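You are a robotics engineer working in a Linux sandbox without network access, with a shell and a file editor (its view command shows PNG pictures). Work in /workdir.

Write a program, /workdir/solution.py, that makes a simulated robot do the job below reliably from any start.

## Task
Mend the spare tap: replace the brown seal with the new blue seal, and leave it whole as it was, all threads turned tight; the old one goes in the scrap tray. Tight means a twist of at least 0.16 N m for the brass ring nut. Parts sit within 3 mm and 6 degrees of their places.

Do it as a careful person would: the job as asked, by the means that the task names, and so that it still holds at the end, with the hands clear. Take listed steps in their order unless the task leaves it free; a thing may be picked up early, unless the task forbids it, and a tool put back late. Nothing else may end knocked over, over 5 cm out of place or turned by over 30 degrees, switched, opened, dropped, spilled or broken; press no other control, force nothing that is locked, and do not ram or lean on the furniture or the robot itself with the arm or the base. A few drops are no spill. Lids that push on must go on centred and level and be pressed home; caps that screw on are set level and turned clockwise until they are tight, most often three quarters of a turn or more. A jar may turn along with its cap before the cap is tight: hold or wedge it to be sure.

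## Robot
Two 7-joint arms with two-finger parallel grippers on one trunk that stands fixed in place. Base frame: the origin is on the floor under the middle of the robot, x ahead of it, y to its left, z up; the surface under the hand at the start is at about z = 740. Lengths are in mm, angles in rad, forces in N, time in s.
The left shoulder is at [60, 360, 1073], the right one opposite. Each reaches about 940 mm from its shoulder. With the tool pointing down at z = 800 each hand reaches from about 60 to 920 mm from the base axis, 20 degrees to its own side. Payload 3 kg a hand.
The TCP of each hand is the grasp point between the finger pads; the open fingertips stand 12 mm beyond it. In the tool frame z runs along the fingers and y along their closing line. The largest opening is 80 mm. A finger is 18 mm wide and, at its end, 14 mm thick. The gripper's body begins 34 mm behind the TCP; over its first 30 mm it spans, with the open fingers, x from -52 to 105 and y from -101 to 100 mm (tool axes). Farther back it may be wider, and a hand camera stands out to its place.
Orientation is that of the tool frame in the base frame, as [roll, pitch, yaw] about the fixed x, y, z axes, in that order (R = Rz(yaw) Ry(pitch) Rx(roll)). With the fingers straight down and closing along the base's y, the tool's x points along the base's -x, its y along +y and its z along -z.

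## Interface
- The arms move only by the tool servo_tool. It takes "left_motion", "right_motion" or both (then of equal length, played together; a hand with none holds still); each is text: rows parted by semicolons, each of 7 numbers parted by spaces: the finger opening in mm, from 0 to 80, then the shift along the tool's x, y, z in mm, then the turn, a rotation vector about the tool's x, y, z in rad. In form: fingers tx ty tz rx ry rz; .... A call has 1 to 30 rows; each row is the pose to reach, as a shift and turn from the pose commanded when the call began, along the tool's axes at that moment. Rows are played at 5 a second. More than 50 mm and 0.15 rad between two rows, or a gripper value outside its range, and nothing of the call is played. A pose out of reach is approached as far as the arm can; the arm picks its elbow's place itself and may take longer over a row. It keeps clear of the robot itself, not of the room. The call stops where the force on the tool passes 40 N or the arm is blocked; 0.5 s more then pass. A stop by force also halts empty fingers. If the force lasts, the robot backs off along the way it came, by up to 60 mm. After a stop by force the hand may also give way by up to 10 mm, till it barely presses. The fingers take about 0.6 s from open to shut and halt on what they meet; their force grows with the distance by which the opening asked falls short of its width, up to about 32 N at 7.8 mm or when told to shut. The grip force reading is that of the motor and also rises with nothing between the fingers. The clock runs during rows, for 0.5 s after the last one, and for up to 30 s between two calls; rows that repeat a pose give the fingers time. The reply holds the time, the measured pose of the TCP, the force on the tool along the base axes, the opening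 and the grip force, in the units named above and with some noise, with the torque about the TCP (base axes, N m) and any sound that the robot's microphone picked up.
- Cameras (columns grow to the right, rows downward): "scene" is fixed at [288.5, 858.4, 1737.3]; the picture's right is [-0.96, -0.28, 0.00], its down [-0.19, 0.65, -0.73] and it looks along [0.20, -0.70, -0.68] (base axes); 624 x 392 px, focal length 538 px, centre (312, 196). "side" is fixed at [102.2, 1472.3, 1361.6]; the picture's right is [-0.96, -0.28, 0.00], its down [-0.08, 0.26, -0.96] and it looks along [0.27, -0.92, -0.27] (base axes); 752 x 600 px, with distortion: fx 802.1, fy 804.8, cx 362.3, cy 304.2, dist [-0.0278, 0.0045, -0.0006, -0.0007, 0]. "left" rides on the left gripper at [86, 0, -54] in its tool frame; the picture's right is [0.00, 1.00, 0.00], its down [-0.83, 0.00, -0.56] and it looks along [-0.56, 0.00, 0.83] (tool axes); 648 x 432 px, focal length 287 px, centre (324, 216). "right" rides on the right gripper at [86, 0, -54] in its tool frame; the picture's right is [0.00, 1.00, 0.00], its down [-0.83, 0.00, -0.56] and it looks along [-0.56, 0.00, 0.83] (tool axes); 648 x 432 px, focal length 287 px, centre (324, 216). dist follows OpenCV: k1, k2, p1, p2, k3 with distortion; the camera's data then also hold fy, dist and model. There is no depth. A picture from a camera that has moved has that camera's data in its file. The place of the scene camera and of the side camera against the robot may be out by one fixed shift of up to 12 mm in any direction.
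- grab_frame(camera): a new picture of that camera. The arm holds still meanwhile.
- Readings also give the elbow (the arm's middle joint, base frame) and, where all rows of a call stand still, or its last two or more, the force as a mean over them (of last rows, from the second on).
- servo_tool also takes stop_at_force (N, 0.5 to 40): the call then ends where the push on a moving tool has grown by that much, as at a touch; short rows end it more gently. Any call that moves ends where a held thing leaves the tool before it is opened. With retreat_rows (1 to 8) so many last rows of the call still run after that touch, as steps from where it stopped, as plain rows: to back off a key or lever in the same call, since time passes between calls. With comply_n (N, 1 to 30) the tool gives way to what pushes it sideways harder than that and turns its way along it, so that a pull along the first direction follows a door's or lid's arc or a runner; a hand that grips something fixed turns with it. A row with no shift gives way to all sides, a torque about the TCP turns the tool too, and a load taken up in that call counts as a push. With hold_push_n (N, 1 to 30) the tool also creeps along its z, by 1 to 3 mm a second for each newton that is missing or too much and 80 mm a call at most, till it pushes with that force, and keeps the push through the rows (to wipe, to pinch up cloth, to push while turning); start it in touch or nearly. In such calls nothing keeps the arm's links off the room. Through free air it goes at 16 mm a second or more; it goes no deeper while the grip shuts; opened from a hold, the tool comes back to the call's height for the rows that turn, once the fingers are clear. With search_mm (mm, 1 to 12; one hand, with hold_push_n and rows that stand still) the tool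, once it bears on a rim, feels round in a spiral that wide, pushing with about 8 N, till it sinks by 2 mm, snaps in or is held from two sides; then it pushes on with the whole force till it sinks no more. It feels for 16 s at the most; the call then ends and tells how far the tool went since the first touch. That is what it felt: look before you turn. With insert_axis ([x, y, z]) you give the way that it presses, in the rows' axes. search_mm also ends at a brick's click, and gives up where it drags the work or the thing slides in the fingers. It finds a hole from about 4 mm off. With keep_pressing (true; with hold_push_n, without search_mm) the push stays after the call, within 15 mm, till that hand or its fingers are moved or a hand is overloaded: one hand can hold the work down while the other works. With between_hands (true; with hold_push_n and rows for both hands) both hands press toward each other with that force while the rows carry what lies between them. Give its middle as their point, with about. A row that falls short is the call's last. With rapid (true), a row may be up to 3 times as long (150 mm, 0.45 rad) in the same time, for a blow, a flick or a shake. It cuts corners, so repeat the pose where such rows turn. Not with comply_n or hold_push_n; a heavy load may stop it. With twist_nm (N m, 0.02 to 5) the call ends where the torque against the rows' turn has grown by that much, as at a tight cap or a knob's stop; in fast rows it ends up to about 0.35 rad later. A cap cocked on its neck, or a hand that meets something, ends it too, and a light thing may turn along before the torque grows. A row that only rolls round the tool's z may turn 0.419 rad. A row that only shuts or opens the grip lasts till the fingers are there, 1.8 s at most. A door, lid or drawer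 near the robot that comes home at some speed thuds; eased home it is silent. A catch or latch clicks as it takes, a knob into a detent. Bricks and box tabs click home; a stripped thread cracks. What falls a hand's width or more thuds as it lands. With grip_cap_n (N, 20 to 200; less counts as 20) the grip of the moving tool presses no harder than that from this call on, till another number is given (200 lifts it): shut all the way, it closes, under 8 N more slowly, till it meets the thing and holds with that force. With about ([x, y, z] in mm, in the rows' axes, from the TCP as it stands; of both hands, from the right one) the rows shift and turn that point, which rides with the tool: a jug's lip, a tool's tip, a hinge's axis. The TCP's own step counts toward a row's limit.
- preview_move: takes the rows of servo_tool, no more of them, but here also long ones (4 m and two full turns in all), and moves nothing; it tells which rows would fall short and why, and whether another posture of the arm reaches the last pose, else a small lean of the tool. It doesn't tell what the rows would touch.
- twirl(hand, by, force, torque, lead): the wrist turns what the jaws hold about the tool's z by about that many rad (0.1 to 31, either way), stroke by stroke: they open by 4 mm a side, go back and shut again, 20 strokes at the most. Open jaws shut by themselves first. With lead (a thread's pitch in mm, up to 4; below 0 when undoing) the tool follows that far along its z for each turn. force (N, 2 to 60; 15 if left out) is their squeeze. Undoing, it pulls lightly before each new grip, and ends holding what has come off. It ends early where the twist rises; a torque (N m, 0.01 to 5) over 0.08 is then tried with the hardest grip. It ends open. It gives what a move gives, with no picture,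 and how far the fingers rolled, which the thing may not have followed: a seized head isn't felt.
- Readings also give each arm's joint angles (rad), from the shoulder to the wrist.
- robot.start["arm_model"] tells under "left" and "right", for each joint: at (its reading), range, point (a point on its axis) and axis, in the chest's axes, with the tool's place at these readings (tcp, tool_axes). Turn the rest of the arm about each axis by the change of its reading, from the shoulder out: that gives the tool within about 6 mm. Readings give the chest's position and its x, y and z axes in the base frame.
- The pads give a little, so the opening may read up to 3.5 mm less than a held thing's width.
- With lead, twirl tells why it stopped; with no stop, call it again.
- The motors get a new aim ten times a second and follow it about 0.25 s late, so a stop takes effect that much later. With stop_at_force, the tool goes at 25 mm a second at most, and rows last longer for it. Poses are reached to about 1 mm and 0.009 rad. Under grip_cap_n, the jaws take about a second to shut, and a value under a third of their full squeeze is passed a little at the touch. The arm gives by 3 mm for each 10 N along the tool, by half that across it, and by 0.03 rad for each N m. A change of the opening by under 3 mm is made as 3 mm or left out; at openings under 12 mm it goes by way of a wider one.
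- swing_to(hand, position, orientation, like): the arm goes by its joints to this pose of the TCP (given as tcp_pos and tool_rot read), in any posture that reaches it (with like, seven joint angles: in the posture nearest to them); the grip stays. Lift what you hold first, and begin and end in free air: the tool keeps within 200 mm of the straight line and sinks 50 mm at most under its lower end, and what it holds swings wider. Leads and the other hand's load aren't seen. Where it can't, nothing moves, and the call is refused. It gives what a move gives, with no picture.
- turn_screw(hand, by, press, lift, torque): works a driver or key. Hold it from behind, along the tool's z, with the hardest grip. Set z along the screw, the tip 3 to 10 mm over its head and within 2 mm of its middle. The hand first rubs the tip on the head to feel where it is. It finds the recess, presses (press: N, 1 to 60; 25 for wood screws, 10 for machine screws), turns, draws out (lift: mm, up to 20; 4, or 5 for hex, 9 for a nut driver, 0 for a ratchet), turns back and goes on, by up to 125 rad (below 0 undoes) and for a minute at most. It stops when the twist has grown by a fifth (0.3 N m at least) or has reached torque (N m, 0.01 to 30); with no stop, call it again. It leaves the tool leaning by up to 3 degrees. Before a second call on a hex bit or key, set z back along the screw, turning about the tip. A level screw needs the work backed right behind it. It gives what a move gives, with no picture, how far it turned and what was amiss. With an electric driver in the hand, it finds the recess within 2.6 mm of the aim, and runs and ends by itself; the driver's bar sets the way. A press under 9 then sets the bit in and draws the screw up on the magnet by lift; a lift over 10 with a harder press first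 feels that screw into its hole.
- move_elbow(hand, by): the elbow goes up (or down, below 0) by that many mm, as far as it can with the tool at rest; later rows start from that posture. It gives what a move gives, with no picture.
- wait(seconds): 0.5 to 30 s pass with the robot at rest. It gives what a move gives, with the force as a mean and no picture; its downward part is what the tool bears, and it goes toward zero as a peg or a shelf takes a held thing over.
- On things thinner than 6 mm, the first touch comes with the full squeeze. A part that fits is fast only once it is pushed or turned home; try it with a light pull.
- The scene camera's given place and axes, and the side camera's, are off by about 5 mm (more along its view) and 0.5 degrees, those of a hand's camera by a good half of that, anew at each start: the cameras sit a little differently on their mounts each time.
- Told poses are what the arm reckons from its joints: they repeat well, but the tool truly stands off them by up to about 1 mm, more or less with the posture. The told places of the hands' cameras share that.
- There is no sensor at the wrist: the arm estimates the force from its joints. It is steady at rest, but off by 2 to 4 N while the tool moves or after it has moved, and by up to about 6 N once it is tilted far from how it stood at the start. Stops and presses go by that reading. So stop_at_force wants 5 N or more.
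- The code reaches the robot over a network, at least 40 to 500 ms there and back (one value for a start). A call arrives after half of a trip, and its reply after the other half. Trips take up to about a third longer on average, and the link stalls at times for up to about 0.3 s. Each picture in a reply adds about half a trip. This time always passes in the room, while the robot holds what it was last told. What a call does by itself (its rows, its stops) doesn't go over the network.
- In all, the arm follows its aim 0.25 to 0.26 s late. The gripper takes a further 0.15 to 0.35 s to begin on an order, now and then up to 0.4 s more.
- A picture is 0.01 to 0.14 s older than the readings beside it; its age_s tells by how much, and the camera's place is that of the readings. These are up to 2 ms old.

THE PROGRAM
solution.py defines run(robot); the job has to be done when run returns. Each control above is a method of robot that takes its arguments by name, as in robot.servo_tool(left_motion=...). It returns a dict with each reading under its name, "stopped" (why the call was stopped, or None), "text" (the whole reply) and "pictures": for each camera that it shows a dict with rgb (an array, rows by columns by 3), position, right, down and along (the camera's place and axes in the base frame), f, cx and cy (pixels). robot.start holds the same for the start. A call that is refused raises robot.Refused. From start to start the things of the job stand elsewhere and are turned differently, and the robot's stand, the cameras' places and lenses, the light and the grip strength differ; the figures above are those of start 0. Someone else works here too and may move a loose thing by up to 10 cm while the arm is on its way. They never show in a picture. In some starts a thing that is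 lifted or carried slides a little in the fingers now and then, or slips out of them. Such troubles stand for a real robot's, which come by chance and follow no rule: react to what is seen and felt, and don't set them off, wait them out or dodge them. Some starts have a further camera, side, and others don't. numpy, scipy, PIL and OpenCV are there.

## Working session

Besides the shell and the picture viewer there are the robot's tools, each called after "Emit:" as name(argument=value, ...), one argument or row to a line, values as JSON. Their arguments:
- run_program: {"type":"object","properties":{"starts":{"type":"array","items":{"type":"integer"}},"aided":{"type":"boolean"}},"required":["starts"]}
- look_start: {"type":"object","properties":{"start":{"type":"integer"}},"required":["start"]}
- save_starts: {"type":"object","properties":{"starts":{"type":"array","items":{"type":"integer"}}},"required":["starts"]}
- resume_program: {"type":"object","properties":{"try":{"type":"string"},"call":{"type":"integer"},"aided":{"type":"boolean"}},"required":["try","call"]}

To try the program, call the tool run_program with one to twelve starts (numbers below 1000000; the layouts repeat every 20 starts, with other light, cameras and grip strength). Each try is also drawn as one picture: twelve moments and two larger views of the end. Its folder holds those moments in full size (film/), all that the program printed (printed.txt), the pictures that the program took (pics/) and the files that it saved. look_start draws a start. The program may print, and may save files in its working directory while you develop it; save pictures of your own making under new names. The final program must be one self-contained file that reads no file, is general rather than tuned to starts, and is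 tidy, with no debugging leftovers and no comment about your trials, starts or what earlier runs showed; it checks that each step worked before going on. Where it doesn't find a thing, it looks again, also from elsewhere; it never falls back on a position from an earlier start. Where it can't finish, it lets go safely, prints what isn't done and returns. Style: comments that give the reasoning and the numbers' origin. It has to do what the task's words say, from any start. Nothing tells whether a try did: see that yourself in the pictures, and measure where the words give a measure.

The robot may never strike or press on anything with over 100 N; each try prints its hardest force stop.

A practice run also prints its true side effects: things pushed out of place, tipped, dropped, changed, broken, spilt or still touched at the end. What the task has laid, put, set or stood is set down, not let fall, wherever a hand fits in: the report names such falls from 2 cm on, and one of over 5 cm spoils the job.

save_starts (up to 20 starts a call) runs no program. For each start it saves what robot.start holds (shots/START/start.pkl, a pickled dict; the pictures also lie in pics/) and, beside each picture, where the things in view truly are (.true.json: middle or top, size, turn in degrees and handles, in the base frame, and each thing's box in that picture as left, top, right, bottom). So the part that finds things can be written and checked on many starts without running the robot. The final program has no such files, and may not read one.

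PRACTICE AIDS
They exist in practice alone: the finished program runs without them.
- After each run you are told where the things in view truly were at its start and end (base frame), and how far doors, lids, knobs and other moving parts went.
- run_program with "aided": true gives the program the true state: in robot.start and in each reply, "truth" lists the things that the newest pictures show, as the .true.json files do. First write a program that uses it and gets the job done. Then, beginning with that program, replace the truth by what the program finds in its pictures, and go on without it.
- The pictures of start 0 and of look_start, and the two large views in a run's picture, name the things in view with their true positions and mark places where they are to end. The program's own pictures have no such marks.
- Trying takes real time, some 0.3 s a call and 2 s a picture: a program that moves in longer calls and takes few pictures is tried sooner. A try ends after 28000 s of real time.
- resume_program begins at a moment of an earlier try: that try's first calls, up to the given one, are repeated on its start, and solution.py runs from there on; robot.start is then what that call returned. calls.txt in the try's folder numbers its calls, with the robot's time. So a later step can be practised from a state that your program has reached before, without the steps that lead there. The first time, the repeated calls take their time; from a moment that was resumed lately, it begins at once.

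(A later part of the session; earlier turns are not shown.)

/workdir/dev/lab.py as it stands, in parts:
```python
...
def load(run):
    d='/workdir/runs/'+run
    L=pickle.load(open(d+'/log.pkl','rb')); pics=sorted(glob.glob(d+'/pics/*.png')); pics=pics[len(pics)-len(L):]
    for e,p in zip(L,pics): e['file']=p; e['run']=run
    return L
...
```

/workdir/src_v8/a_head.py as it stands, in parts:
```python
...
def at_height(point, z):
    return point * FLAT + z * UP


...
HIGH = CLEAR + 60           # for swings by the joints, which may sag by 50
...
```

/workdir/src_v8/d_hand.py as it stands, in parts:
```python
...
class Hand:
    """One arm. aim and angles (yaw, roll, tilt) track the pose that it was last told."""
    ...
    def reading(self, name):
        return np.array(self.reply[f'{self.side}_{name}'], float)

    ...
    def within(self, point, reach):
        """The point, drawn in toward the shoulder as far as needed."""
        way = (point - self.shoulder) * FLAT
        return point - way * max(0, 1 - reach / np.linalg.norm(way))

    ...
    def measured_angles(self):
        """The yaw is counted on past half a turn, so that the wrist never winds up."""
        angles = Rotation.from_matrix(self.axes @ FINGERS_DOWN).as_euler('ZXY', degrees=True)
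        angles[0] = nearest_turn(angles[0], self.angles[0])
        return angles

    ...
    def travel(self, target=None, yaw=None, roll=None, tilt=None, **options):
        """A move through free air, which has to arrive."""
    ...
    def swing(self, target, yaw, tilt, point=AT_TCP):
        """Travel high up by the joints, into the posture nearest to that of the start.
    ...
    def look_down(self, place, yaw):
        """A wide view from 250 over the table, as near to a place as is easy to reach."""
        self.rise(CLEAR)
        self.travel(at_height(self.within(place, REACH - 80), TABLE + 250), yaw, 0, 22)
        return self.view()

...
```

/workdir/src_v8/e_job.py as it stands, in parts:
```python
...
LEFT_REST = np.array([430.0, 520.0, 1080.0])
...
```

Emit:
run_program(
  starts=[120,121,122,123,124,125],
)

```text
start 120: the program ran to its end; ended at 643 s after 298 calls; force stops 0; side effects: none; picture: runs/103_start120/film.png
truly, at the start (base frame, mm): foot gasket middle [685.0, 0.0, 777.0], turned -90.0 degrees; foot flange middle [685.0, 0.0, 785.0], turned -90.0 degrees; blue seal middle [459.0, 18.0, 756.0], turned -104.0 degrees; swivel spout middle [621.0, 45.0, 839.0], turned 145.0 degrees; slip ring middle [685.0, 1.0, 840.0], turned -90.0 degrees; dome cover middle [685.0, 0.0, 856.0], turned -90.0 degrees; chrome handle middle [685.0, -37.0, 887.0], turned -90.0 degrees; brown seal middle [685.0, 0.0, 795.0], turned -90.0 degrees; scrap top [680.0, 161.0, 744.0], turned 17.0 degrees; ring rest middle [476.0, 86.0, 746.0], turned -104.0 degrees; scrap tray middle [680.0, 161.0, 751.0], turned 17.0 degrees
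truly, at the end (base frame, mm): foot gasket middle [685.0, 1.0, 777.0], turned -89.0 degrees; foot flange middle [685.0, 1.0, 785.0], turned -89.0 degrees; blue seal middle [685.0, 0.0, 795.0], turned 77.0 degrees; swivel spout middle [621.0, 45.0, 839.0], turned 145.0 degrees; slip ring middle [685.0, 0.0, 839.0], turned -125.0 degrees; dome cover middle [685.0, 0.0, 856.0], turned -90.0 degrees; chrome handle middle [686.0, -37.0, 887.0], turned -90.0 degrees; brown seal middle [680.0, 168.0, 748.0], turned -85.0 degrees; scrap top [680.0, 161.0, 744.0], turned 17.0 degrees; clear housing middle [565.0, 580.0, 804.0], turned -90.0 degrees; blue knob middle [575.0, 490.0, 753.0], turned -90.0 degrees; clear housing middle [665.0, 580.0, 804.0], turned -90.0 degrees; swan neck spout middle [675.0, 480.0, 810.0], turned -90.0 degrees; clear housing middle [765.0, 580.0, 804.0], turned -90.0 degrees; ring rest middle [476.0, 87.0, 746.0], turned -104.0 degrees
The tap is mended.

start 121: the program ran to its end; ended at 667 s after 315 calls; force stops 0; side effects: none; picture: runs/103_start121/film.png
truly, at the start (base frame, mm): foot gasket middle [685.0, -50.0, 777.0], turned -90.0 degrees; foot flange middle [685.0, -50.0, 785.0], turned -90.0 degrees; blue seal middle [501.0, 71.0, 756.0], turned -64.0 degrees; swivel spout middle [621.0, -5.0, 839.0], turned 145.0 degrees; slip ring middle [685.0, -50.0, 840.0], turned -90.0 degrees; dome cover middle [685.0, -50.0, 856.0], turned -90.0 degrees; chrome handle middle [685.0, -87.0, 887.0], turned -90.0 degrees; brown seal middle [685.0, -50.0, 795.0], turned -90.0 degrees; scrap top [755.0, 160.0, 744.0], turned -90.0 degrees; ring rest middle [470.0, 134.0, 746.0], turned -64.0 degrees;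 swan neck spout middle [675.0, 429.0, 810.0], turned -90.0 degrees; blue knob middle [575.0, 440.0, 753.0], turned -90.0 degrees; scrap tray middle [755.0, 160.0, 751.0], turned -90.0 degrees; clear housing middle [565.0, 530.0, 804.0], turned -90.0 degrees; clear housing middle [665.0, 530.0, 804.0], turned -90.0 degrees
truly, at the end (base frame, mm): foot gasket middle [685.0, -50.0, 777.0], turned -90.0 degrees; foot flange middle [685.0, -50.0, 785.0], turned -90.0 degrees; blue seal middle [685.0, -50.0, 795.0], turned 115.0 degrees; swivel spout middle [621.0, -5.0, 840.0], turned 145.0 degrees; slip ring middle [685.0, -50.0, 839.0], turned -102.0 degrees; dome cover middle [685.0, -50.0, 856.0], turned -90.0 degrees; chrome handle middle [685.0, -87.0, 887.0], turned -90.0 degrees; brown seal middle [756.0, 165.0, 748.0], turned -86.0 degrees; scrap top [755.0, 160.0, 744.0], turned -90.0 degrees; swan neck spout middle [675.0, 429.0, 810.0], turned -90.0 degrees; clear housing middle [765.0, 530.0, 804.0], turned -90.0 degrees
Trying to put on the handle: the handle is no longer where it was.
The tap is mended.

start 122: the program ran to its end; ended at 647 s after 295 calls; force stops 0; side effects: none; picture: runs/103_start122/film.png
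truly, at the start (base frame, mm): foot gasket middle [685.0, -200.0, 777.0], turned -90.0 degrees; foot flange middle [685.0, -200.0, 785.0], turned -90.0 degrees; blue seal middle [602.0, -139.0, 756.0], turned -109.0 degrees; swivel spout middle [621.0, -155.0, 839.0], turned 145.0 degrees; slip ring middle [685.0, -200.0, 840.0], turned -90.0 degrees; dome cover middle [685.0, -200.0, 856.0], turned -90.0 degrees; chrome handle middle [685.0, -237.0, 887.0], turned -90.0 degrees; brown seal middle [685.0, -200.0, 795.0], turned -90.0 degrees; scrap top [755.0, 10.0, 744.0], turned -90.0 degrees; ring rest middle [625.0, -73.0, 746.0], turned -109.0 degrees; blue knob middle [575.0, 290.0, 753.0], turned -90.0 degrees; clear housing middle [565.0, 380.0, 804.0], turned -90.0 degrees
truly, at the end (base frame, mm): foot gasket middle [686.0, -200.0, 777.0], turned -90.0 degrees; foot flange middle [686.0, -200.0, 785.0], turned -90.0 degrees; blue seal middle [685.0, -200.0, 795.0], turned 159.0 degrees; swivel spout middle [621.0, -156.0, 839.0], turned 146.0 degrees; slip ring middle [685.0, -200.0, 839.0], turned 167.0 degrees; dome cover middle [685.0, -200.0, 856.0], turned -90.0 degrees; chrome handle middle [685.0, -237.0, 887.0], turned -90.0 degrees; brown seal middle [754.0, 18.0, 748.0], turned -87.0 degrees; scrap top [755.0, 10.0, 744.0], turned -90.0 degrees; clear housing middle [565.0, 380.0, 804.0], turned -90.0 degrees; clear housing middle [665.0, 380.0, 804.0], turned -90.0 degrees; blue knob middle [575.0, 290.0, 753.0], turned -90.0 degrees; swan neck spout middle [675.0, 279.0, 810.0], turned -90.0 degrees; clear housing middle [765.0, 380.0, 804.0], turned -90.0 degrees
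The tap is mended.

start 123: the program ran to its end; ended at 1203 s after 460 calls; force stops 0; side effects: none; picture: runs/103_start123/film.png
truly, at the start (base frame, mm): foot gasket middle [685.0, 0.0, 777.0], turned -90.0 degrees; foot flange middle [685.0, 0.0, 785.0], turned -90.0 degrees; blue seal middle [459.0, 88.0, 756.0], turned -97.0 degrees; swivel spout middle [621.0, 45.0, 839.0], turned 145.0 degrees; slip ring middle [685.0, 1.0, 840.0], turned -90.0 degrees; dome cover middle [685.0, 0.0, 856.0], turned -90.0 degrees; chrome handle middle [685.0, -37.0, 887.0], turned -90.0 degrees; brown seal middle [685.0, 0.0, 795.0], turned -90.0 degrees; scrap top [755.0, 210.0, 744.0], turned -90.0 degrees; ring rest middle [468.0, 158.0, 746.0], turned -97.0 degrees; swan neck spout middle [675.0, 480.0, 810.0], turned -90.0 degrees; blue knob middle [575.0, 490.0, 753.0], turned -90.0 degrees; scrap tray middle [755.0, 210.0, 751.0], turned -90.0 degrees; clear housing middle [565.0, 580.0, 804.0], turned -90.0 degrees; clear housing middle [665.0, 580.0, 804.0], turned -90.0 degrees; clear housing middle [765.0, 580.0, 804.0], turned -90.0 degrees
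truly, at the end (base frame, mm): foot gasket middle [685.0, 0.0, 777.0], turned -90.0 degrees; foot flange middle [685.0, 0.0, 785.0], turned -90.0 degrees; blue seal middle [685.0, 0.0, 795.0], turned 82.0 degrees; swivel spout middle [621.0, 45.0, 839.0], turned 145.0 degrees; slip ring middle [685.0, 0.0, 839.0], turned -103.0 degrees; dome cover middle [685.0, 0.0, 856.0], turned -67.0 degrees; chrome handle middle [686.0, -37.0, 887.0], turned -89.0 degrees; brown seal middle [755.0, 218.0, 748.0], turned -87.0 degrees; scrap top [755.0, 210.0, 744.0], turned -90.0 degrees; blue knob middle [575.0, 490.0, 753.0], turned -90.0 degrees; swan neck spout middle [675.0, 480.0, 810.0], turned -90.0 degrees; clear housing middle [765.0, 580.0, 804.0], turned -90.0 degrees
Trying to take off the handle: the handle slipped out of the fingers.
Trying to take off the handle: the handle slipped out of the fingers.
Trying to put on the dome: the dome slipped out of the fingers.
The tap is mended.

start 124: the program ran to its end; ended at 833 s after 362 calls; force stops 0; side effects: none; picture: runs/103_start124/film.png
truly, at the start (base frame, mm): foot gasket middle [685.0, -100.0, 777.0], turned -90.0 degrees; foot flange middle [685.0, -100.0, 785.0], turned -90.0 degrees; blue seal middle [585.0, 22.0, 756.0], turned -78.0 degrees; swivel spout middle [621.0, -55.0, 839.0], turned 145.0 degrees; slip ring middle [685.0, -99.0, 840.0], turned -90.0 degrees; dome cover middle [685.0, -100.0, 856.0], turned -90.0 degrees; chrome handle middle [685.0, -137.0, 887.0], turned -90.0 degrees; brown seal middle [685.0, -100.0, 795.0], turned -90.0 degrees; scrap top [755.0, 110.0, 744.0], turned -90.0 degrees; swan neck spout middle [675.0, 380.0, 810.0],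 turned -90.0 degrees; ring rest middle [571.0, 91.0, 746.0], turned -78.0 degrees; scrap tray middle [755.0, 110.0, 751.0], turned -90.0 degrees; clear housing middle [665.0, 480.0, 804.0], turned -90.0 degrees; clear housing middle [565.0, 480.0, 804.0], turned -90.0 degrees; blue knob middle [575.0, 390.0, 753.0], turned -90.0 degrees
truly, at the end (base frame, mm): foot gasket middle [685.0, -100.0, 777.0], turned -90.0 degrees; foot flange middle [685.0, -100.0, 785.0], turned -90.0 degrees; blue seal middle [685.0, -100.0, 795.0], turned 101.0 degrees; swivel spout middle [620.0, -55.0, 839.0], turned 146.0 degrees; slip ring middle [686.0, -99.0, 839.0], turned -150.0 degrees; dome cover middle [685.0, -100.0, 856.0], turned -91.0 degrees; chrome handle middle [685.0, -137.0, 887.0], turned -89.0 degrees; brown seal middle [758.0, 109.0, 748.0], turned -74.0 degrees; scrap top [756.0, 110.0, 744.0], turned -90.0 degrees; clear housing middle [565.0, 480.0, 804.0], turned -90.0 degrees; clear housing middle [665.0, 480.0, 804.0], turned -90.0 degrees; blue knob middle [575.0, 390.0, 753.0], turned -90.0 degrees; swan neck spout middle [675.0, 380.0, 810.0], turned -90.0 degrees; clear housing middle [765.0, 480.0, 804.0], turned -90.0 degrees
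Trying to put the brown seal in the scrap tray: the brown seal slipped out of the fingers.
The tap is mended.

start 125: the program ran to its end; ended at 632 s after 298 calls; force stops 0; side effects: none; picture: runs/103_start125/film.png
truly, at the start (base frame, mm): foot gasket middle [685.0, -100.0, 777.0], turned -90.0 degrees; foot flange middle [685.0, -100.0, 785.0], turned -90.0 degrees; blue seal middle [579.0, -65.0, 756.0], turned -66.0 degrees; swivel spout middle [621.0, -55.0, 839.0], turned 145.0 degrees; slip ring middle [685.0, -99.0, 840.0], turned -90.0 degrees; dome cover middle [685.0, -100.0, 856.0], turned -90.0 degrees; chrome handle middle [685.0, -137.0, 887.0], turned -90.0 degrees; brown seal middle [685.0, -100.0, 795.0], turned -90.0 degrees; scrap top [755.0, 110.0, 744.0], turned -90.0 degrees; scrap tray middle [755.0, 110.0, 751.0], turned -90.0 degrees; swan neck spout middle [675.0, 380.0, 810.0], turned -90.0 degrees; ring rest middle [550.0, -1.0, 746.0], turned -66.0 degrees; blue knob middle [575.0, 390.0, 753.0], turned -90.0 degrees; clear housing middle [665.0, 480.0, 804.0], turned -90.0 degrees; leaflet middle [924.0, -33.0, 873.0], turned -89.0 degrees; clear housing middle [565.0, 480.0, 804.0], turned -90.0 degrees
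truly, at the end (base frame, mm): foot gasket middle [685.0, -100.0, 777.0], turned -90.0 degrees; foot flange middle [685.0, -100.0, 785.0], turned -90.0 degrees; blue seal middle [685.0, -99.0, 795.0], turned 171.0 degrees; swivel spout middle [620.0, -56.0, 839.0], turned 146.0 degrees; slip ring middle [685.0, -100.0, 839.0], turned -102.0 degrees; dome cover middle [685.0, -100.0, 856.0], turned -90.0 degrees; chrome handle middle [686.0, -137.0, 887.0], turned -89.0 degrees; brown seal middle [753.0, 112.0, 748.0], turned -91.0 degrees; scrap top [755.0, 110.0, 744.0], turned -90.0 degrees; clear housing middle [565.0, 480.0, 804.0], turned -90.0 degrees; clear housing middle [665.0, 480.0, 804.0], turned -90.0 degrees; blue knob middle [575.0, 390.0, 753.0], turned -90.0 degrees; swan neck spout middle [675.0, 380.0, 810.0], turned -90.0 degrees; clear housing middle [765.0, 480.0, 804.0], turned -90.0 degrees; ring rest middle [553.0, -6.0, 746.0], turned -66.0 degrees
The tap is mended.
```

View /workdir/runs/103_start123/film.png

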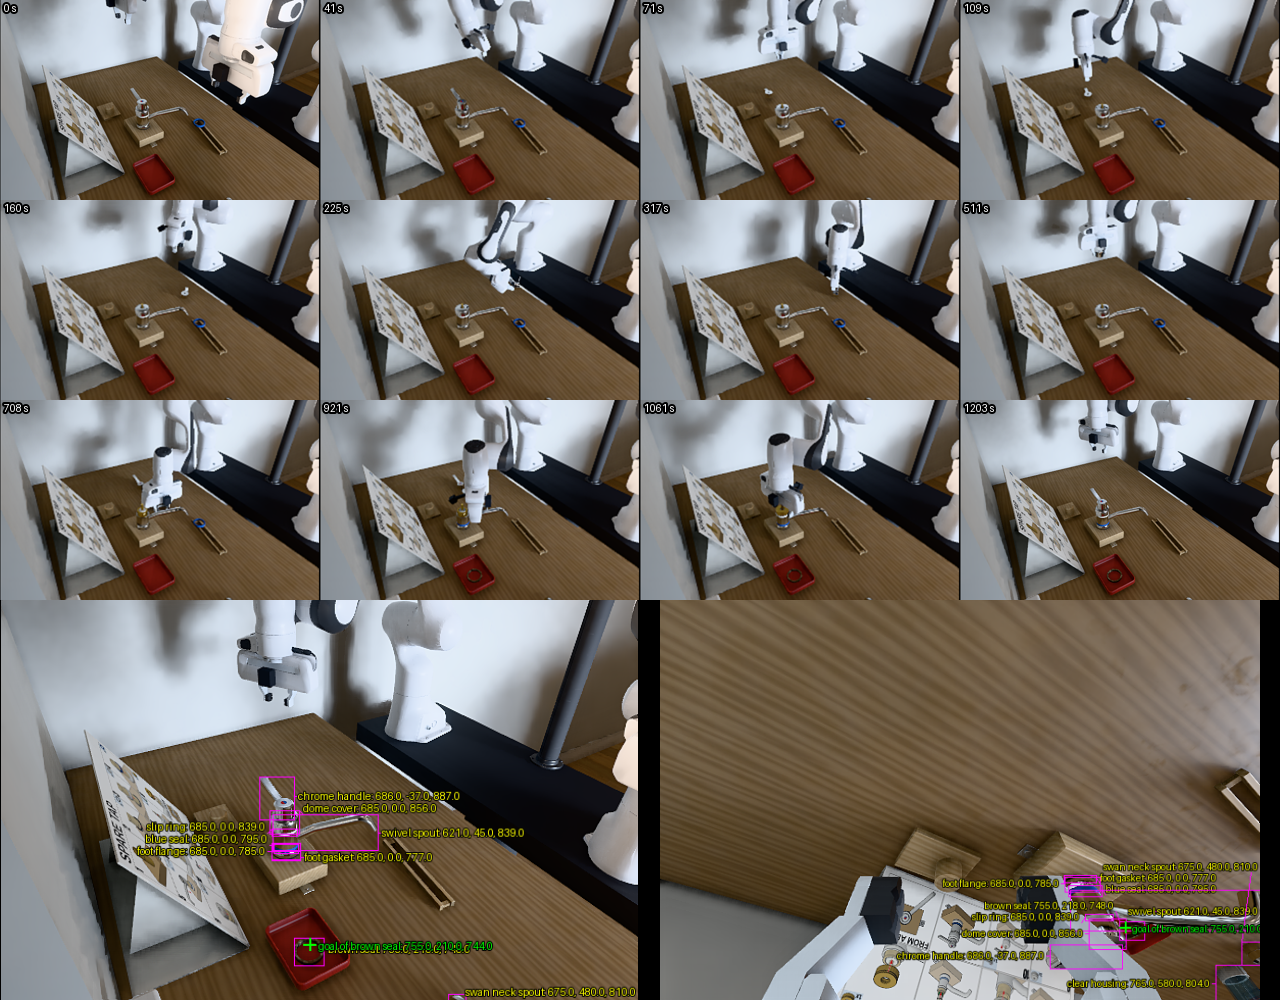

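Emit:
run_program(
  starts=[126,127,128,129,130,131],
)

```text
start 126: the program ran to its end; ended at 674 s after 297 calls; force stops 0; side effects: none; picture: runs/104_start126/film.png
truly, at the start (base frame, mm): foot gasket middle [735.0, -50.0, 777.0], turned -90.0 degrees; foot flange middle [735.0, -50.0, 785.0], turned -90.0 degrees; blue seal middle [618.0, 131.0, 756.0], turned -83.0 degrees; swivel spout middle [671.0, -5.0, 839.0], turned 145.0 degrees; slip ring middle [735.0, -49.0, 840.0], turned -90.0 degrees; dome cover middle [735.0, -50.0, 856.0], turned -90.0 degrees; chrome handle middle [735.0, -87.0, 887.0], turned -90.0 degrees; brown seal middle [735.0, -50.0, 795.0], turned -90.0 degrees; scrap top [805.0, 160.0, 744.0], turned -90.0 degrees; ring rest middle [609.0, 201.0, 746.0], turned -83.0 degrees
truly, at the end (base frame, mm): foot gasket middle [735.0, -50.0, 777.0], turned -90.0 degrees; foot flange middle [735.0, -50.0, 785.0], turned -90.0 degrees; blue seal middle [735.0, -50.0, 795.0], turned 96.0 degrees; swivel spout middle [670.0, -5.0, 839.0], turned 146.0 degrees; slip ring middle [736.0, -50.0, 839.0], turned -102.0 degrees; dome cover middle [735.0, -50.0, 856.0], turned -90.0 degrees; chrome handle middle [736.0, -87.0, 887.0], turned -90.0 degrees; brown seal middle [805.0, 165.0, 748.0], turned -90.0 degrees; scrap top [805.0, 160.0, 744.0], turned -90.0 degrees; clear housing middle [615.0, 530.0, 804.0], turned -90.0 degrees; blue knob middle [625.0, 440.0, 753.0], turned -90.0 degrees; clear housing middle [715.0, 530.0, 804.0], turned -90.0 degrees; swan neck spout middle [725.0, 430.0, 810.0], turned -90.0 degrees
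The tap is mended.

start 127: the program ran to its end; ended at 756 s after 321 calls; force stops 0; side effects: none; picture: runs/104_start127/film.png
truly, at the start (base frame, mm): foot gasket middle [685.0, -100.0, 777.0], turned -90.0 degrees; foot flange middle [685.0, -100.0, 785.0], turned -90.0 degrees; blue seal middle [634.0, 113.0, 756.0], turned -83.0 degrees; swivel spout middle [621.0, -55.0, 839.0], turned 145.0 degrees; slip ring middle [685.0, -100.0, 840.0], turned -90.0 degrees; dome cover middle [685.0, -100.0, 856.0], turned -90.0 degrees; chrome handle middle [685.0, -137.0, 887.0], turned -90.0 degrees; brown seal middle [685.0, -100.0, 795.0], turned -90.0 degrees; scrap top [755.0, 110.0, 744.0], turned -90.0 degrees; swan neck spout middle [675.0, 379.0, 810.0], turned -90.0 degrees; ring rest middle [625.0, 182.0, 746.0], turned -83.0 degrees; clear housing middle [565.0, 480.0, 804.0], turned -90.0 degrees; clear housing middle [665.0, 480.0, 804.0], turned -90.0 degrees; blue knob middle [575.0, 390.0, 753.0], turned -90.0 degrees; clear housing middle [765.0, 480.0, 804.0], turned -90.0 degrees; scrap tray middle [755.0, 110.0, 751.0], turned -90.0 degrees
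truly, at the end (base frame, mm): foot gasket middle [686.0, -100.0, 777.0], turned -90.0 degrees; foot flange middle [686.0, -100.0, 785.0], turned -90.0 degrees; blue seal middle [685.0, -100.0, 795.0], turned 97.0 degrees; swivel spout middle [621.0, -55.0, 839.0], turned 145.0 degrees; slip ring middle [685.0, -100.0, 839.0], turned -103.0 degrees; dome cover middle [685.0, -100.0, 856.0], turned -46.0 degrees; chrome handle middle [685.0, -137.0, 887.0], turned -90.0 degrees; brown seal middle [753.0, 115.0, 748.0], turned -86.0 degrees; scrap top [755.0, 110.0, 744.0], turned -90.0 degrees; clear housing middle [565.0, 480.0, 804.0], turned -90.0 degrees; clear housing middle [665.0, 480.0, 804.0], turned -90.0 degrees; blue knob middle [575.0, 390.0, 753.0], turned -90.0 degrees; swan neck spout middle [675.0, 379.0, 810.0], turned -90.0 degrees; clear housing middle [765.0, 480.0, 804.0], turned -90.0 degrees
Trying to put on the dome: the dome slipped out of the fingers.
The tap is mended.

start 128: the program ran to its end; ended at 494 s after 224 calls; force stops 0; side effects: mt worn is still touched; picture: runs/104_start128/film.png
truly, at the start (base frame, mm): foot gasket middle [735.0, -200.0, 777.0], turned -90.0 degrees; foot flange middle [735.0, -200.0, 785.0], turned -90.0 degrees; blue seal middle [600.0, 11.0, 756.0], turned -119.0 degrees; swivel spout middle [671.0, -155.0, 839.0], turned 145.0 degrees; slip ring middle [735.0, -199.0, 840.0], turned -90.0 degrees; dome cover middle [735.0, -200.0, 856.0], turned -90.0 degrees; chrome handle middle [735.0, -237.0, 887.0], turned -90.0 degrees; brown seal middle [735.0, -200.0, 795.0], turned -90.0 degrees; scrap top [805.0, 10.0, 744.0], turned -90.0 degrees; ring rest middle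 [634.0, 73.0, 746.0], turned -119.0 degrees
truly, at the end (base frame, mm): foot gasket middle [735.0, -200.0, 777.0], turned -90.0 degrees; foot flange middle [735.0, -200.0, 785.0], turned -90.0 degrees; blue seal middle [600.0, 11.0, 756.0], turned -119.0 degrees; swivel spout middle [741.0, -407.0, 791.0], turned -160.0 degrees; slip ring middle [587.0, -294.0, 744.0], turned -138.0 degrees; valve cartridge middle [735.0, -200.0, 853.0], turned -90.0 degrees; brass ring nut middle [585.0, -369.0, 748.0], turned -105.0 degrees; dome cover middle [586.0, -444.0, 752.0], turned -145.0 degrees; chrome handle middle [586.0, -557.0, 758.0], turned -90.0 degrees; brown seal middle [702.0, -46.0, 951.0], turned -124.0 degrees; scrap top [805.0, 10.0, 744.0], turned -90.0 degrees; scrap tray middle [805.0, 10.0, 751.0], turned -90.0 degrees; ring rest middle [634.0, 73.0, 746.0], turned -119.0 degrees; leaflet middle [972.0, -200.0, 873.0], turned -89.0 degrees; swan neck spout middle [725.0, 280.0, 810.0], turned -90.0 degrees; blue knob middle [625.0, 290.0, 753.0], turned -90.0 degrees
Trying to put the brown seal in the scrap tray: the brown seal slipped out of the fingers.
Trying to put the brown seal in the scrap tray: the left hand cannot reach its goal.
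Trying to put the brown seal in the scrap tray: the left hand cannot reach its goal.
Trying to put the brown seal in the scrap tray: the left hand cannot reach its goal.
Trying to put the brown seal in the scrap tray: the left hand cannot reach its goal.
Trying to put the brown seal in the scrap tray: the left hand cannot reach its goal.
Trying to put the brown seal in the scrap tray: the left hand cannot reach its goal.
Trying to put the brown seal in the scrap tray: the left hand cannot reach its goal.
Trying to put the brown seal in the scrap tray: the left hand cannot reach its goal.
Trying to put the brown seal in the scrap tray: the left hand cannot reach its goal.
Trying to let go: the left hand cannot reach its goal.
Trying to let go: the left hand cannot reach its goal.
Trying to let go: the left hand cannot reach its goal.
Trying to let go: the left hand cannot reach its goal.
Trying to let go: the left hand cannot reach its goal.
Trying to let go: the left hand cannot reach its goal.
Trying to let go: the left hand cannot reach its goal.
Trying to let go: the left hand cannot reach its goal.
Trying to let go: the left hand cannot reach its goal.
Trying to let go: the left hand cannot reach its goal.
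Not done: put the brown seal in the scrap tray; put on the blue seal; put on the spout; put on the slip ring; put on the ring nut; put on the dome; put on the handle; swing the spout back; swing the lever back; take the hand away.

start 129: the program ran to its end; ended at 639 s after 298 calls; force stops 0; side effects: none; picture: runs/104_start129/film.png
truly, at the start (base frame, mm): foot gasket middle [685.0, -100.0, 777.0], turned -90.0 degrees; foot flange middle [685.0, -100.0, 785.0], turned -90.0 degrees; blue seal middle [546.0, -15.0, 756.0], turned -97.0 degrees; swivel spout middle [621.0, -55.0, 839.0], turned 145.0 degrees; slip ring middle [685.0, -99.0, 840.0], turned -90.0 degrees; dome cover middle [685.0, -100.0, 856.0], turned -90.0 degrees; chrome handle middle [685.0, -137.0, 887.0], turned -90.0 degrees; brown seal middle [685.0, -100.0, 795.0], turned -90.0 degrees; scrap top [755.0, 110.0, 744.0], turned -90.0 degrees; ring rest middle [555.0, 54.0, 746.0], turned -97.0 degrees; clear housing middle [565.0, 480.0, 804.0], turned -90.0 degrees; blue knob middle [575.0, 390.0, 753.0], turned -90.0 degrees; swan neck spout middle [675.0, 380.0, 810.0], turned -90.0 degrees
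truly, at the end (base frame, mm): foot gasket middle [685.0, -100.0, 777.0], turned -90.0 degrees; foot flange middle [685.0, -100.0, 785.0], turned -90.0 degrees; blue seal middle [685.0, -100.0, 795.0], turned 81.0 degrees; swivel spout middle [621.0, -54.0, 839.0], turned 145.0 degrees; slip ring middle [685.0, -100.0, 839.0], turned -103.0 degrees; dome cover middle [685.0, -100.0, 856.0], turned -91.0 degrees; chrome handle middle [685.0, -137.0, 887.0], turned -90.0 degrees; brown seal middle [757.0, 118.0, 748.0], turned -85.0 degrees; scrap top [756.0, 110.0, 744.0], turned -90.0 degrees; clear housing middle [565.0, 480.0, 804.0], turned -90.0 degrees; clear housing middle [665.0, 480.0, 804.0], turned -90.0 degrees; blue knob middle [575.0, 390.0, 753.0], turned -90.0 degrees; swan neck spout middle [675.0, 380.0, 810.0], turned -90.0 degrees; clear housing middle [765.0, 480.0, 804.0], turned -90.0 degrees
The tap is mended.

start 130: the program ran to its end; ended at 731 s after 330 calls; force stops 1, the hardest at 40 N; side effects: none; picture: runs/104_start130/film.png
truly, at the start (base frame, mm): foot gasket middle [735.0, -50.0, 777.0], turned -90.0 degrees; foot flange middle [735.0, -50.0, 785.0], turned -90.0 degrees; blue seal middle [536.0, 96.0, 756.0], turned -87.0 degrees; swivel spout middle [671.0, -5.0, 839.0], turned 145.0 degrees; slip ring middle [735.0, -49.0, 840.0], turned -90.0 degrees; dome cover middle [735.0, -50.0, 856.0], turned -90.0 degrees; chrome handle middle [735.0, -87.0, 887.0], turned -90.0 degrees; brown seal middle [735.0, -50.0, 795.0], turned -90.0 degrees; scrap top [805.0, 160.0, 744.0], turned -90.0 degrees; ring rest middle [531.0, 166.0, 746.0], turned -87.0 degrees; swan neck spout middle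 [725.0, 430.0, 810.0], turned -90.0 degrees; blue knob middle [625.0, 440.0, 753.0], turned -90.0 degrees; clear housing middle [615.0, 530.0, 804.0], turned -90.0 degrees; scrap tray middle [805.0, 160.0, 751.0], turned -90.0 degrees; clear housing middle [715.0, 530.0, 804.0], turned -90.0 degrees
truly, at the end (base frame, mm): foot gasket middle [735.0, -50.0, 777.0], turned -90.0 degrees; foot flange middle [734.0, -50.0, 785.0], turned -90.0 degrees; blue seal middle [734.0, -50.0, 795.0], turned 90.0 degrees; swivel spout middle [671.0, -5.0, 839.0], turned 145.0 degrees; slip ring middle [735.0, -50.0, 839.0], turned -126.0 degrees; dome cover middle [735.0, -50.0, 856.0], turned -91.0 degrees; chrome handle middle [735.0, -87.0, 887.0], turned -89.0 degrees; brown seal middle [804.0, 159.0, 748.0], turned -93.0 degrees; scrap top [805.0, 160.0, 744.0], turned -90.0 degrees; clear housing middle [615.0, 530.0, 804.0], turned -90.0 degrees; blue knob middle [625.0, 440.0, 753.0], turned -90.0 degrees; clear housing middle [715.0, 530.0, 804.0], turned -90.0 degrees; swan neck spout middle [725.0, 430.0, 810.0], turned -90.0 degrees
Trying to put on the ring nut: the ring nut is no longer where it was.
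The tap is mended.

start 131: the program ran to its end; ended at 688 s after 298 calls; force stops 0; side effects: none; picture: runs/104_start131/film.png
truly, at the start (base frame, mm): foot gasket middle [735.0, -200.0, 777.0], turned -90.0 degrees; foot flange middle [735.0, -200.0, 785.0], turned -90.0 degrees; blue seal middle [547.0, -148.0, 756.0], turned -93.0 degrees; swivel spout middle [671.0, -155.0, 839.0], turned 145.0 degrees; slip ring middle [735.0, -199.0, 840.0], turned -90.0 degrees; dome cover middle [735.0, -200.0, 856.0], turned -90.0 degrees; chrome handle middle [735.0, -237.0, 887.0], turned -90.0 degrees; brown seal middle [735.0, -200.0, 795.0], turned -90.0 degrees; scrap top [805.0, 10.0, 744.0], turned -90.0 degrees; ring rest middle [551.0, -78.0, 746.0], turned -93.0 degrees
truly, at the end (base frame, mm): foot gasket middle [734.0, -200.0, 777.0], turned -90.0 degrees; foot flange middle [735.0, -200.0, 785.0], turned -89.0 degrees; blue seal middle [735.0, -200.0, 795.0], turned 82.0 degrees; swivel spout middle [671.0, -155.0, 839.0], turned 145.0 degrees; slip ring middle [735.0, -200.0, 839.0], turned -103.0 degrees; dome cover middle [735.0, -200.0, 856.0], turned -89.0 degrees; chrome handle middle [735.0, -237.0, 887.0], turned -90.0 degrees; brown seal middle [802.0, 14.0, 748.0], turned -90.0 degrees; scrap top [805.0, 10.0, 744.0], turned -90.0 degrees; clear housing middle [615.0, 380.0, 804.0], turned -90.0 degrees; clear housing middle [715.0, 380.0, 804.0], turned -90.0 degrees; blue knob middle [625.0, 290.0, 753.0], turned -90.0 degrees; filter base middle [715.0, 650.0, 774.0], turned -90.0 degrees
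The tap is mended.
```

```bash
cd /workdir; ls runs/104_start128 runs/104_start128/pics | head -80; sed -n '130,230p' runs/104_start128/calls.txt | cut -c1-230
```

```text
runs/104_start128:
calls.txt
film
film.png
pics
printed.txt
solution.py

runs/104_start128/pics:
000_left.json
000_left.png
000_right.json
000_right.png
000_scene.json
000_scene.png
000_side.json
000_side.png
004_right.json
004_right.png
006_right.json
006_right.png
009_right.json
009_right.png
013_right.json
013_right.png
016_right.json
016_right.png
018_right.json
018_right.png
023_right.json
023_right.png
027_right.json
027_right.png
029_right.json
029_right.png
032_right.json
032_right.png
034_right.json
034_right.png
037_right.json
037_right.png
039_right.json
039_right.png
051_right.json
051_right.png
067_right.json
067_right.png
130_right.json
130_right.png
144_right.json
144_right.png
151_right.json
151_right.png
160_right.json
160_right.png
162_right.json
162_right.png
165_right.json
165_right.png
173_left.json
173_left.png
198_left.json
198_left.png
201_right.json
201_right.png
203_right.json
203_right.png
207_right.json
207_right.png
209_right.json
209_right.png
218_right.json
218_right.png
228_right.json
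228_right.png
230_right.json
230_right.png
232_right.json
232_right.png
234_right.json
130 292.1 s grab_frame
131 293.4 s servo_tool
132 295.3 s servo_tool
133 295.6 s grab_frame
134 299.7 s servo_tool
135 301.8 s servo_tool
136 304.2 s servo_tool
137 309.5 s servo_tool
138 310.5 s servo_tool
139 314.5 s servo_tool
140 314.9 s grab_frame
141 319.3 s servo_tool
142 320.4 s servo_tool
143 326.0 s servo_tool
144 328.4 s servo_tool
145 330.5 s servo_tool
146 332.4 s servo_tool
147 334.7 s servo_tool
148 337.9 s servo_tool
149 339.4 s servo_tool
150 341.0 s servo_tool
151 342.7 s servo_tool
152 343.7 s servo_tool
153 345.5 s servo_tool
154 348.1 s servo_tool
155 349.7 s servo_tool
156 351.1 s servo_tool
157 352.6 s servo_tool
158 354.6 s servo_tool
159 356.1 s servo_tool
160 357.1 s servo_tool
161 359.5 s servo_tool
162 359.9 s grab_frame
163 364.3 s servo_tool
164 368.2 s servo_tool
165 368.6 s grab_frame
166 372.8 s servo_tool
167 373.1 s grab_frame
168 383.6 s servo_tool
169 387.6 s servo_tool
170 387.9 s grab_frame
171 392.2 s servo_tool
172 392.5 s grab_frame
173 402.9 s servo_tool
174 404.2 s servo_tool
175 405.6 s servo_tool
176 407.9 s servo_tool
177 409.7 s servo_tool
178 411.5 s servo_tool
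179 414.6 s servo_tool
180 414.9 s grab_frame
181 417.5 s servo_tool
182 418.6 s servo_tool
183 423.0 s servo_tool
184 425.7 s servo_tool
185 428.5 s servo_tool
186 430.0 s servo_tool
187 432.0 s swing_to
188 433.1 s servo_tool
189 433.4 s grab_frame
190 437.5 s servo_tool
191 437.9 s grab_frame
192 442.6 s servo_tool
193 442.9 s grab_frame
194 447.7 s servo_tool
195 448.0 s grab_frame
196 449.8 s servo_tool
197 452.9 s servo_tool
198 457.8 s servo_tool
199 459.6 s servo_tool
200 459.9 s grab_frame
201 461.4 s servo_tool
202 463.8 s servo_tool
203 466.4 s servo_tool
204 469.3 s servo_tool
205 472.6 s servo_tool
206 475.0 s servo_tool
207 476.2 s servo_tool
208 477.2 s servo_tool
209 478.3 s servo_tool
210 479.4 s servo_tool
211 480.4 s servo_tool
212 481.5 s servo_tool
213 482.7 s servo_tool
214 483.8 s servo_tool
215 484.8 s servo_tool
216 485.9 s servo_tool
217 487.1 s servo_tool
218 488.1 s servo_tool
219 489.1 s servo_tool
220 490.1 s servo_tool
221 491.2 s servo_tool
222 492.2 s servo_tool
223 493.3 s servo_tool
224 494.3 s servo_tool
```

View /workdir/runs/104_start128/film.png

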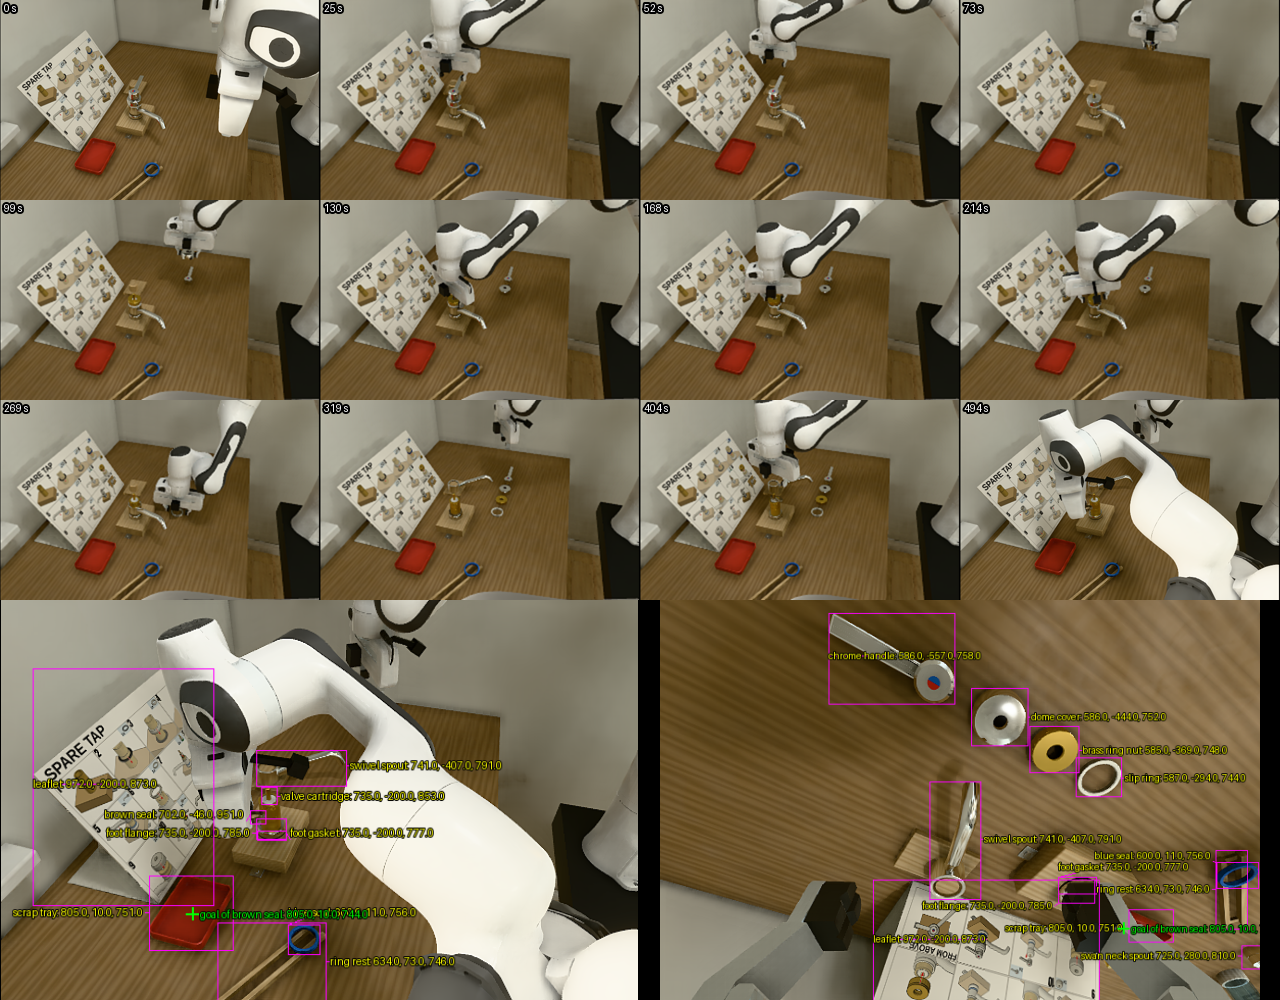

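```bash
cd /workdir && ls runs/104_start128/pics/*left*.json; for f in runs/104_start128/pics/*_left.json; do echo $f; python -c "
import json,sys;j=json.load(open('$f'));j=j.get('camera',j) if isinstance(j.get('camera'),dict) else j;print(j['position'],j['along'],j['right'])"; done
cat > solution.py <<'EOF'
import numpy as np
def run(robot):
    s = robot.start
    print(s['text'])
    for rows in ('0 0 0 0 0 0 0',):
        pass
    from scipy.spatial.transform import Rotation
    R = Rotation.from_euler('xyz', s['left_tool_rot']).as_matrix()
    print(Rotation.from_matrix(R @ np.diag([-1., 1, -1])).as_euler('ZXY', degrees=True))
    for goal in ([805, 10, 790], [805, 10, 945]):
        d = R.T @ (np.array(goal) - s['left_tcp_pos'])
        print(robot.preview_move(left_motion='0 %.1f %.1f %.1f 0 0 0' % tuple(d))['text'])
    print(s.get('arm_model'))
EOF
```

```text
runs/104_start128/pics/000_left.json
runs/104_start128/pics/173_left.json
runs/104_start128/pics/198_left.json
runs/104_start128/pics/240_left.json
runs/104_start128/pics/000_left.json
[319.7, 50.5, 1150.1] [0.5636, 0.0008, -0.8261] [-0.0016, 1.0, -0.0001]
runs/104_start128/pics/173_left.json
[693.2, -23.5, 1073.8] [-0.051, 0.1992, -0.9786] [-0.9668, -0.2555, -0.0017]
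runs/104_start128/pics/198_left.json
[701.4, -8.9, 1072.2] [-0.0522, 0.201, -0.9782] [-0.9666, -0.2562, -0.001]
runs/104_start128/pics/240_left.json
[408.1, -186.4, 858.2] [0.4883, 0.2795, -0.8267] [-0.4982, 0.8671, -0.0011]
```

Emit:
resume_program(
  try="104_start128",
  call=204,
  aided=true,
)

```text
start 128: the program ran to its end; ended at 470 s after 2 calls; force stops 0; side effects: mt worn is still touched; picture: runs/105_start128/film.png
truly, at the start (base frame, mm): foot gasket middle [735.0, -200.0, 777.0], turned -90.0 degrees; foot flange middle [735.0, -200.0, 785.0], turned -90.0 degrees; blue seal middle [600.0, 11.0, 756.0], turned -119.0 degrees; swivel spout middle [671.0, -155.0, 839.0], turned 145.0 degrees; slip ring middle [735.0, -199.0, 840.0], turned -90.0 degrees; dome cover middle [735.0, -200.0, 856.0], turned -90.0 degrees; chrome handle middle [735.0, -237.0, 887.0], turned -90.0 degrees; brown seal middle [735.0, -200.0, 795.0], turned -90.0 degrees; scrap top [805.0, 10.0, 744.0], turned -90.0 degrees; ring rest middle [634.0, 73.0, 746.0], turned -119.0 degrees
truly, at the end (base frame, mm): foot gasket middle [735.0, -200.0, 777.0], turned -90.0 degrees; foot flange middle [735.0, -200.0, 785.0], turned -90.0 degrees; blue seal middle [600.0, 11.0, 756.0], turned -119.0 degrees; swivel spout middle [741.0, -407.0, 791.0], turned -160.0 degrees; slip ring middle [587.0, -294.0, 744.0], turned -138.0 degrees; valve cartridge middle [735.0, -200.0, 853.0], turned -90.0 degrees; brass ring nut middle [585.0, -369.0, 748.0], turned -105.0 degrees; dome cover middle [586.0, -444.0, 752.0], turned -145.0 degrees; chrome handle middle [586.0, -557.0, 758.0], turned -90.0 degrees; brown seal middle [483.0, -143.0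, 934.0], turned -115.0 degrees; scrap top [805.0, 10.0, 744.0], turned -90.0 degrees; ring rest middle [634.0, 73.0, 746.0], turned -119.0 degrees; scrap tray middle [805.0, 10.0, 751.0], turned -90.0 degrees
_tcp_pos: [605.3, -479.4, 980.1]
right_tool_rot: [3.138, 0.0, -2.616]
right_force: [0.1, -0.8, -0.9]
right_torque: [0.12, 0.08, 0.07]
right_finger_gap: 78.1
right_finger_force: 0.0
right_joint angles: [-0.155, 0.138, -0.061, 2.142, 0.016, 0.864, -0.752]
right_elbow: [183.0, -383.8, 1375.1]
left joints allow a turn about the tool's z of: [5.585, -0.698]
chest position: [0.1, -0.1, 1073.3]
chest axes: [[1.0, 0.0, -0.0001], [0.0, 1.0, 0.0001], [0.0001, -0.0001, 1.0]]
[ 2.98850577e+01 -2.33392301e-02  0.00000000e+00]
left hand would fall short: row 1 (row 1: the arm is stretched; short by 32.0 mm and 0.0 rad; no clear posture reaches the last pose from here; it does with the tool turned by [-0.14, -0.506, 0.0] rad about the base axes)
left hand would fall short: row 1 (row 1: the arm is stretched; short by 31.0 mm and 0.0 rad; no clear posture reaches the last pose from here; it does with the tool turned by [-0.454, -0.262, 0.0] rad about the base axes)
{'left': {'at': [0.55571, -0.2707, 0.16022, 2.29668, 0.0473, 1.11265, 0.68958], 'range': [[-2.86234, 2.86234], [-1.72788, 1.72788], [-2.86234, 2.86234], [0.10472, 3.03687], [-2.86234, 2.86234], [-0.57596, 3.12414], [-3.64774, 2.07694]], 'point': [[60.0, 360.0, 0.0], [60.0, 360.0, 0.0], [-11.8, 404.6, 304.5], [48.0, 352.0, 326.3], [339.4, 106.8, 230.4], [339.4, 106.8, 230.4], [407.3, 50.9, 123.4]], 'axis': [[0.0, 0.0, -1.0], [0.5276, 0.8495, 0.0], [0.2271, -0.1411, -0.9636], [0.6514, 0.7576, 0.0426], [-0.6922, 0.5703, 0.4423], [0.636, 0.7717, 0.0002], [-0.0001, -0.0002, 1.0]], 'slides': [False, False, False, False, False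, False, False], 'tcp': [407.3, 50.9, 23.4], 'tool_axes': [[-1.0, -0.0003, -0.0001], [-0.0003, 1.0, 0.0002], [0.0001, 0.0002, -1.0]]}, 'right': {'at': [-0.0363, -0.40247, -0.00942, 2.37766, -0.00401, 1.16553, -0.04416], 'range': [[-2.86234, 2.86234], [-1.72788, 1.72788], [-2.86234, 2.86234], [0.10472, 3.03687], [-2.86234, 2.86234], [-0.57596, 3.12414], [-3.64774, 2.07694]], 'point': [[60.0, -360.0, 0.0], [60.0, -360.0, 0.0], [-63.7, -355.5, 290.8], [12.2, -359.0, 323.1], [397.3, -376.1, 247.8], [397.3, -376.1, 247.8], [485.3, -379.9, 140.9]], 'axis': [[0.0, 0.0, 1.0], [0.0364, 0.9993, 0.0], [-0.3914, 0.0142, 0.9201], [0.045, 0.999, 0.0037], [0.9184, -0.0399, -0.3935], [0.0434, 0.9991, 0.0], [0.0008, -0.0001, -1.0]], 'slides': [False, False, False, False, False, False, False], 'tcp': [485.3, -379.9, 40.9], 'tool_axes': [[-1.0, -0.0008, -0.0008], [-0.0008, 1.0, -0.0001], [0.0008, -0.0001, -1.0]]}}
```

```bash
cd /workdir && cat > dev/x_reach.py <<'EOF'

def run(robot):
    np.set_printoptions(precision=2, suppress=True, linewidth=200)
    robot.start['left_joint angles'], now = [0.168,-0.26,0.134,2.361,0.04,1.04,0.278], robot.start['left_joint angles']
    hand = Hand(robot, 'left'); hand.opening = 0
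    def say(t): print(t, hand.at, hand.measured_angles(), hand.reading('joint angles'), hand.reading('elbow'), hand.gap, hand.reply.get('stopped'))
    print(now)
    for what, f in (('tray', lambda: hand.travel(np.array([805, 10, 796.]))),
                    ('look', lambda: hand.look_down(np.array([485, -105, 740.]), 0)),
                    ('look', lambda: hand.look_down(np.array([485, -105, 740.]), 0)),
                    ('rest', lambda: hand.travel(LEFT_REST, 0, 0, 20)),
                    ('swing', lambda: hand.swing(hand.within(at_height(hand.at, HIGH), 500), 0, 0)),
                    ('look', lambda: hand.look_down(np.array([485, -105, 740.]), 0))):
        try: f(); say(what)
        except Trouble as t: say(what + ' ' + str(t)); print(hand.reply['text'][:300])
EOF
cat src/*.py dev/x_reach.py > solution.py
```

```text
(no output)
```

Emit:
resume_program(
  try="104_start128",
  call=204,
  aided=true,
)

```text
start 128: the program ran to its end; ended at 493 s after 11 calls; force stops 0; side effects: mt worn is still touched; picture: runs/106_start128/film.png
truly, at the start (base frame, mm): foot gasket middle [735.0, -200.0, 777.0], turned -90.0 degrees; foot flange middle [735.0, -200.0, 785.0], turned -90.0 degrees; blue seal middle [600.0, 11.0, 756.0], turned -119.0 degrees; swivel spout middle [671.0, -155.0, 839.0], turned 145.0 degrees; slip ring middle [735.0, -199.0, 840.0], turned -90.0 degrees; dome cover middle [735.0, -200.0, 856.0], turned -90.0 degrees; chrome handle middle [735.0, -237.0, 887.0], turned -90.0 degrees; brown seal middle [735.0, -200.0, 795.0], turned -90.0 degrees; scrap top [805.0, 10.0, 744.0], turned -90.0 degrees; ring rest middle [634.0, 73.0, 746.0], turned -119.0 degrees
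truly, at the end (base frame, mm): foot gasket middle [735.0, -200.0, 777.0], turned -90.0 degrees; foot flange middle [735.0, -200.0, 785.0], turned -90.0 degrees; blue seal middle [600.0, 11.0, 756.0], turned -119.0 degrees; swivel spout middle [741.0, -407.0, 791.0], turned -160.0 degrees; slip ring middle [587.0, -294.0, 744.0], turned -138.0 degrees; valve cartridge middle [735.0, -200.0, 853.0], turned -90.0 degrees; brass ring nut middle [585.0, -369.0, 748.0], turned -105.0 degrees; dome cover middle [586.0, -444.0, 752.0], turned -145.0 degrees; chrome handle middle [586.0, -557.0, 758.0], turned -90.0 degrees; brown seal middle [480.0, -105.0, 980.0], turned -143.0 degrees; scrap top [805.0, 10.0, 744.0], turned -90.0 degrees; ring rest middle [634.0, 73.0, 746.0], turned -119.0 degrees; scrap tray middle [805.0, 10.0, 751.0], turned -90.0 degrees
[0.867, 0.457, 0.003, 1.765, -0.002, 0.918, 1.393]
tray the left hand cannot reach its goal [779.   -1.7 807.6] [29.89 -0.02  0.  ] [ 0.48  1.43 -0.04  0.41  0.04  1.3   0.98] [ 350.2  214.1 1037. ] 22.4 None
time: 472.7
left_tcp_pos: [779.0, -1.7, 807.6]
left_tool_rot: [3.142, 0.0, -2.62]
left_force: [-1.0, -0.1, 1.4]
left_torque: [0.15, -0.15, 0.28]
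left_finger_gap: 22.4
left_finger_force: 39.5
left_joint angles: [0.476, 1.426, -0.044, 0.415, 0.045, 1.3, 0.981]
left_elbow: [350.2, 214.1, 1037.0]
left h
look [ 484.6 -105.5  989.4] [ 0.04 -0.19 22.  ] [0.56 0.5  0.24 1.57 0.16 1.36 0.73] [ 237.8  224.9 1311.1] 22.4 None
look [ 484.8 -105.5  989.7] [ 0.09 -0.3  22.  ] [0.56 0.5  0.24 1.57 0.16 1.36 0.73] [ 237.8  224.9 1311.1] 22.4 None
rest [ 429.6  520.2 1079.9] [ 0.08  0.03 20.17] [ 0.01 -0.26 -0.34  2.27 -0.19  1.46 -0.25] [  55.9  387.  1398.1] 22.4 None
swing [ 429.5  520.1 1006.3] [ 0.02  0.09 -0.23] [-0.02 -0.38 -0.39  2.62 -0.18  0.88 -0.27] [  11.9  390.  1395. ] 22.4 None
look [ 484.9 -105.1  988.3] [-0.05  0.19 22.  ] [0.55 0.51 0.26 1.57 0.15 1.36 0.74] [ 239.9  226.1 1311.1] 22.4 None
```

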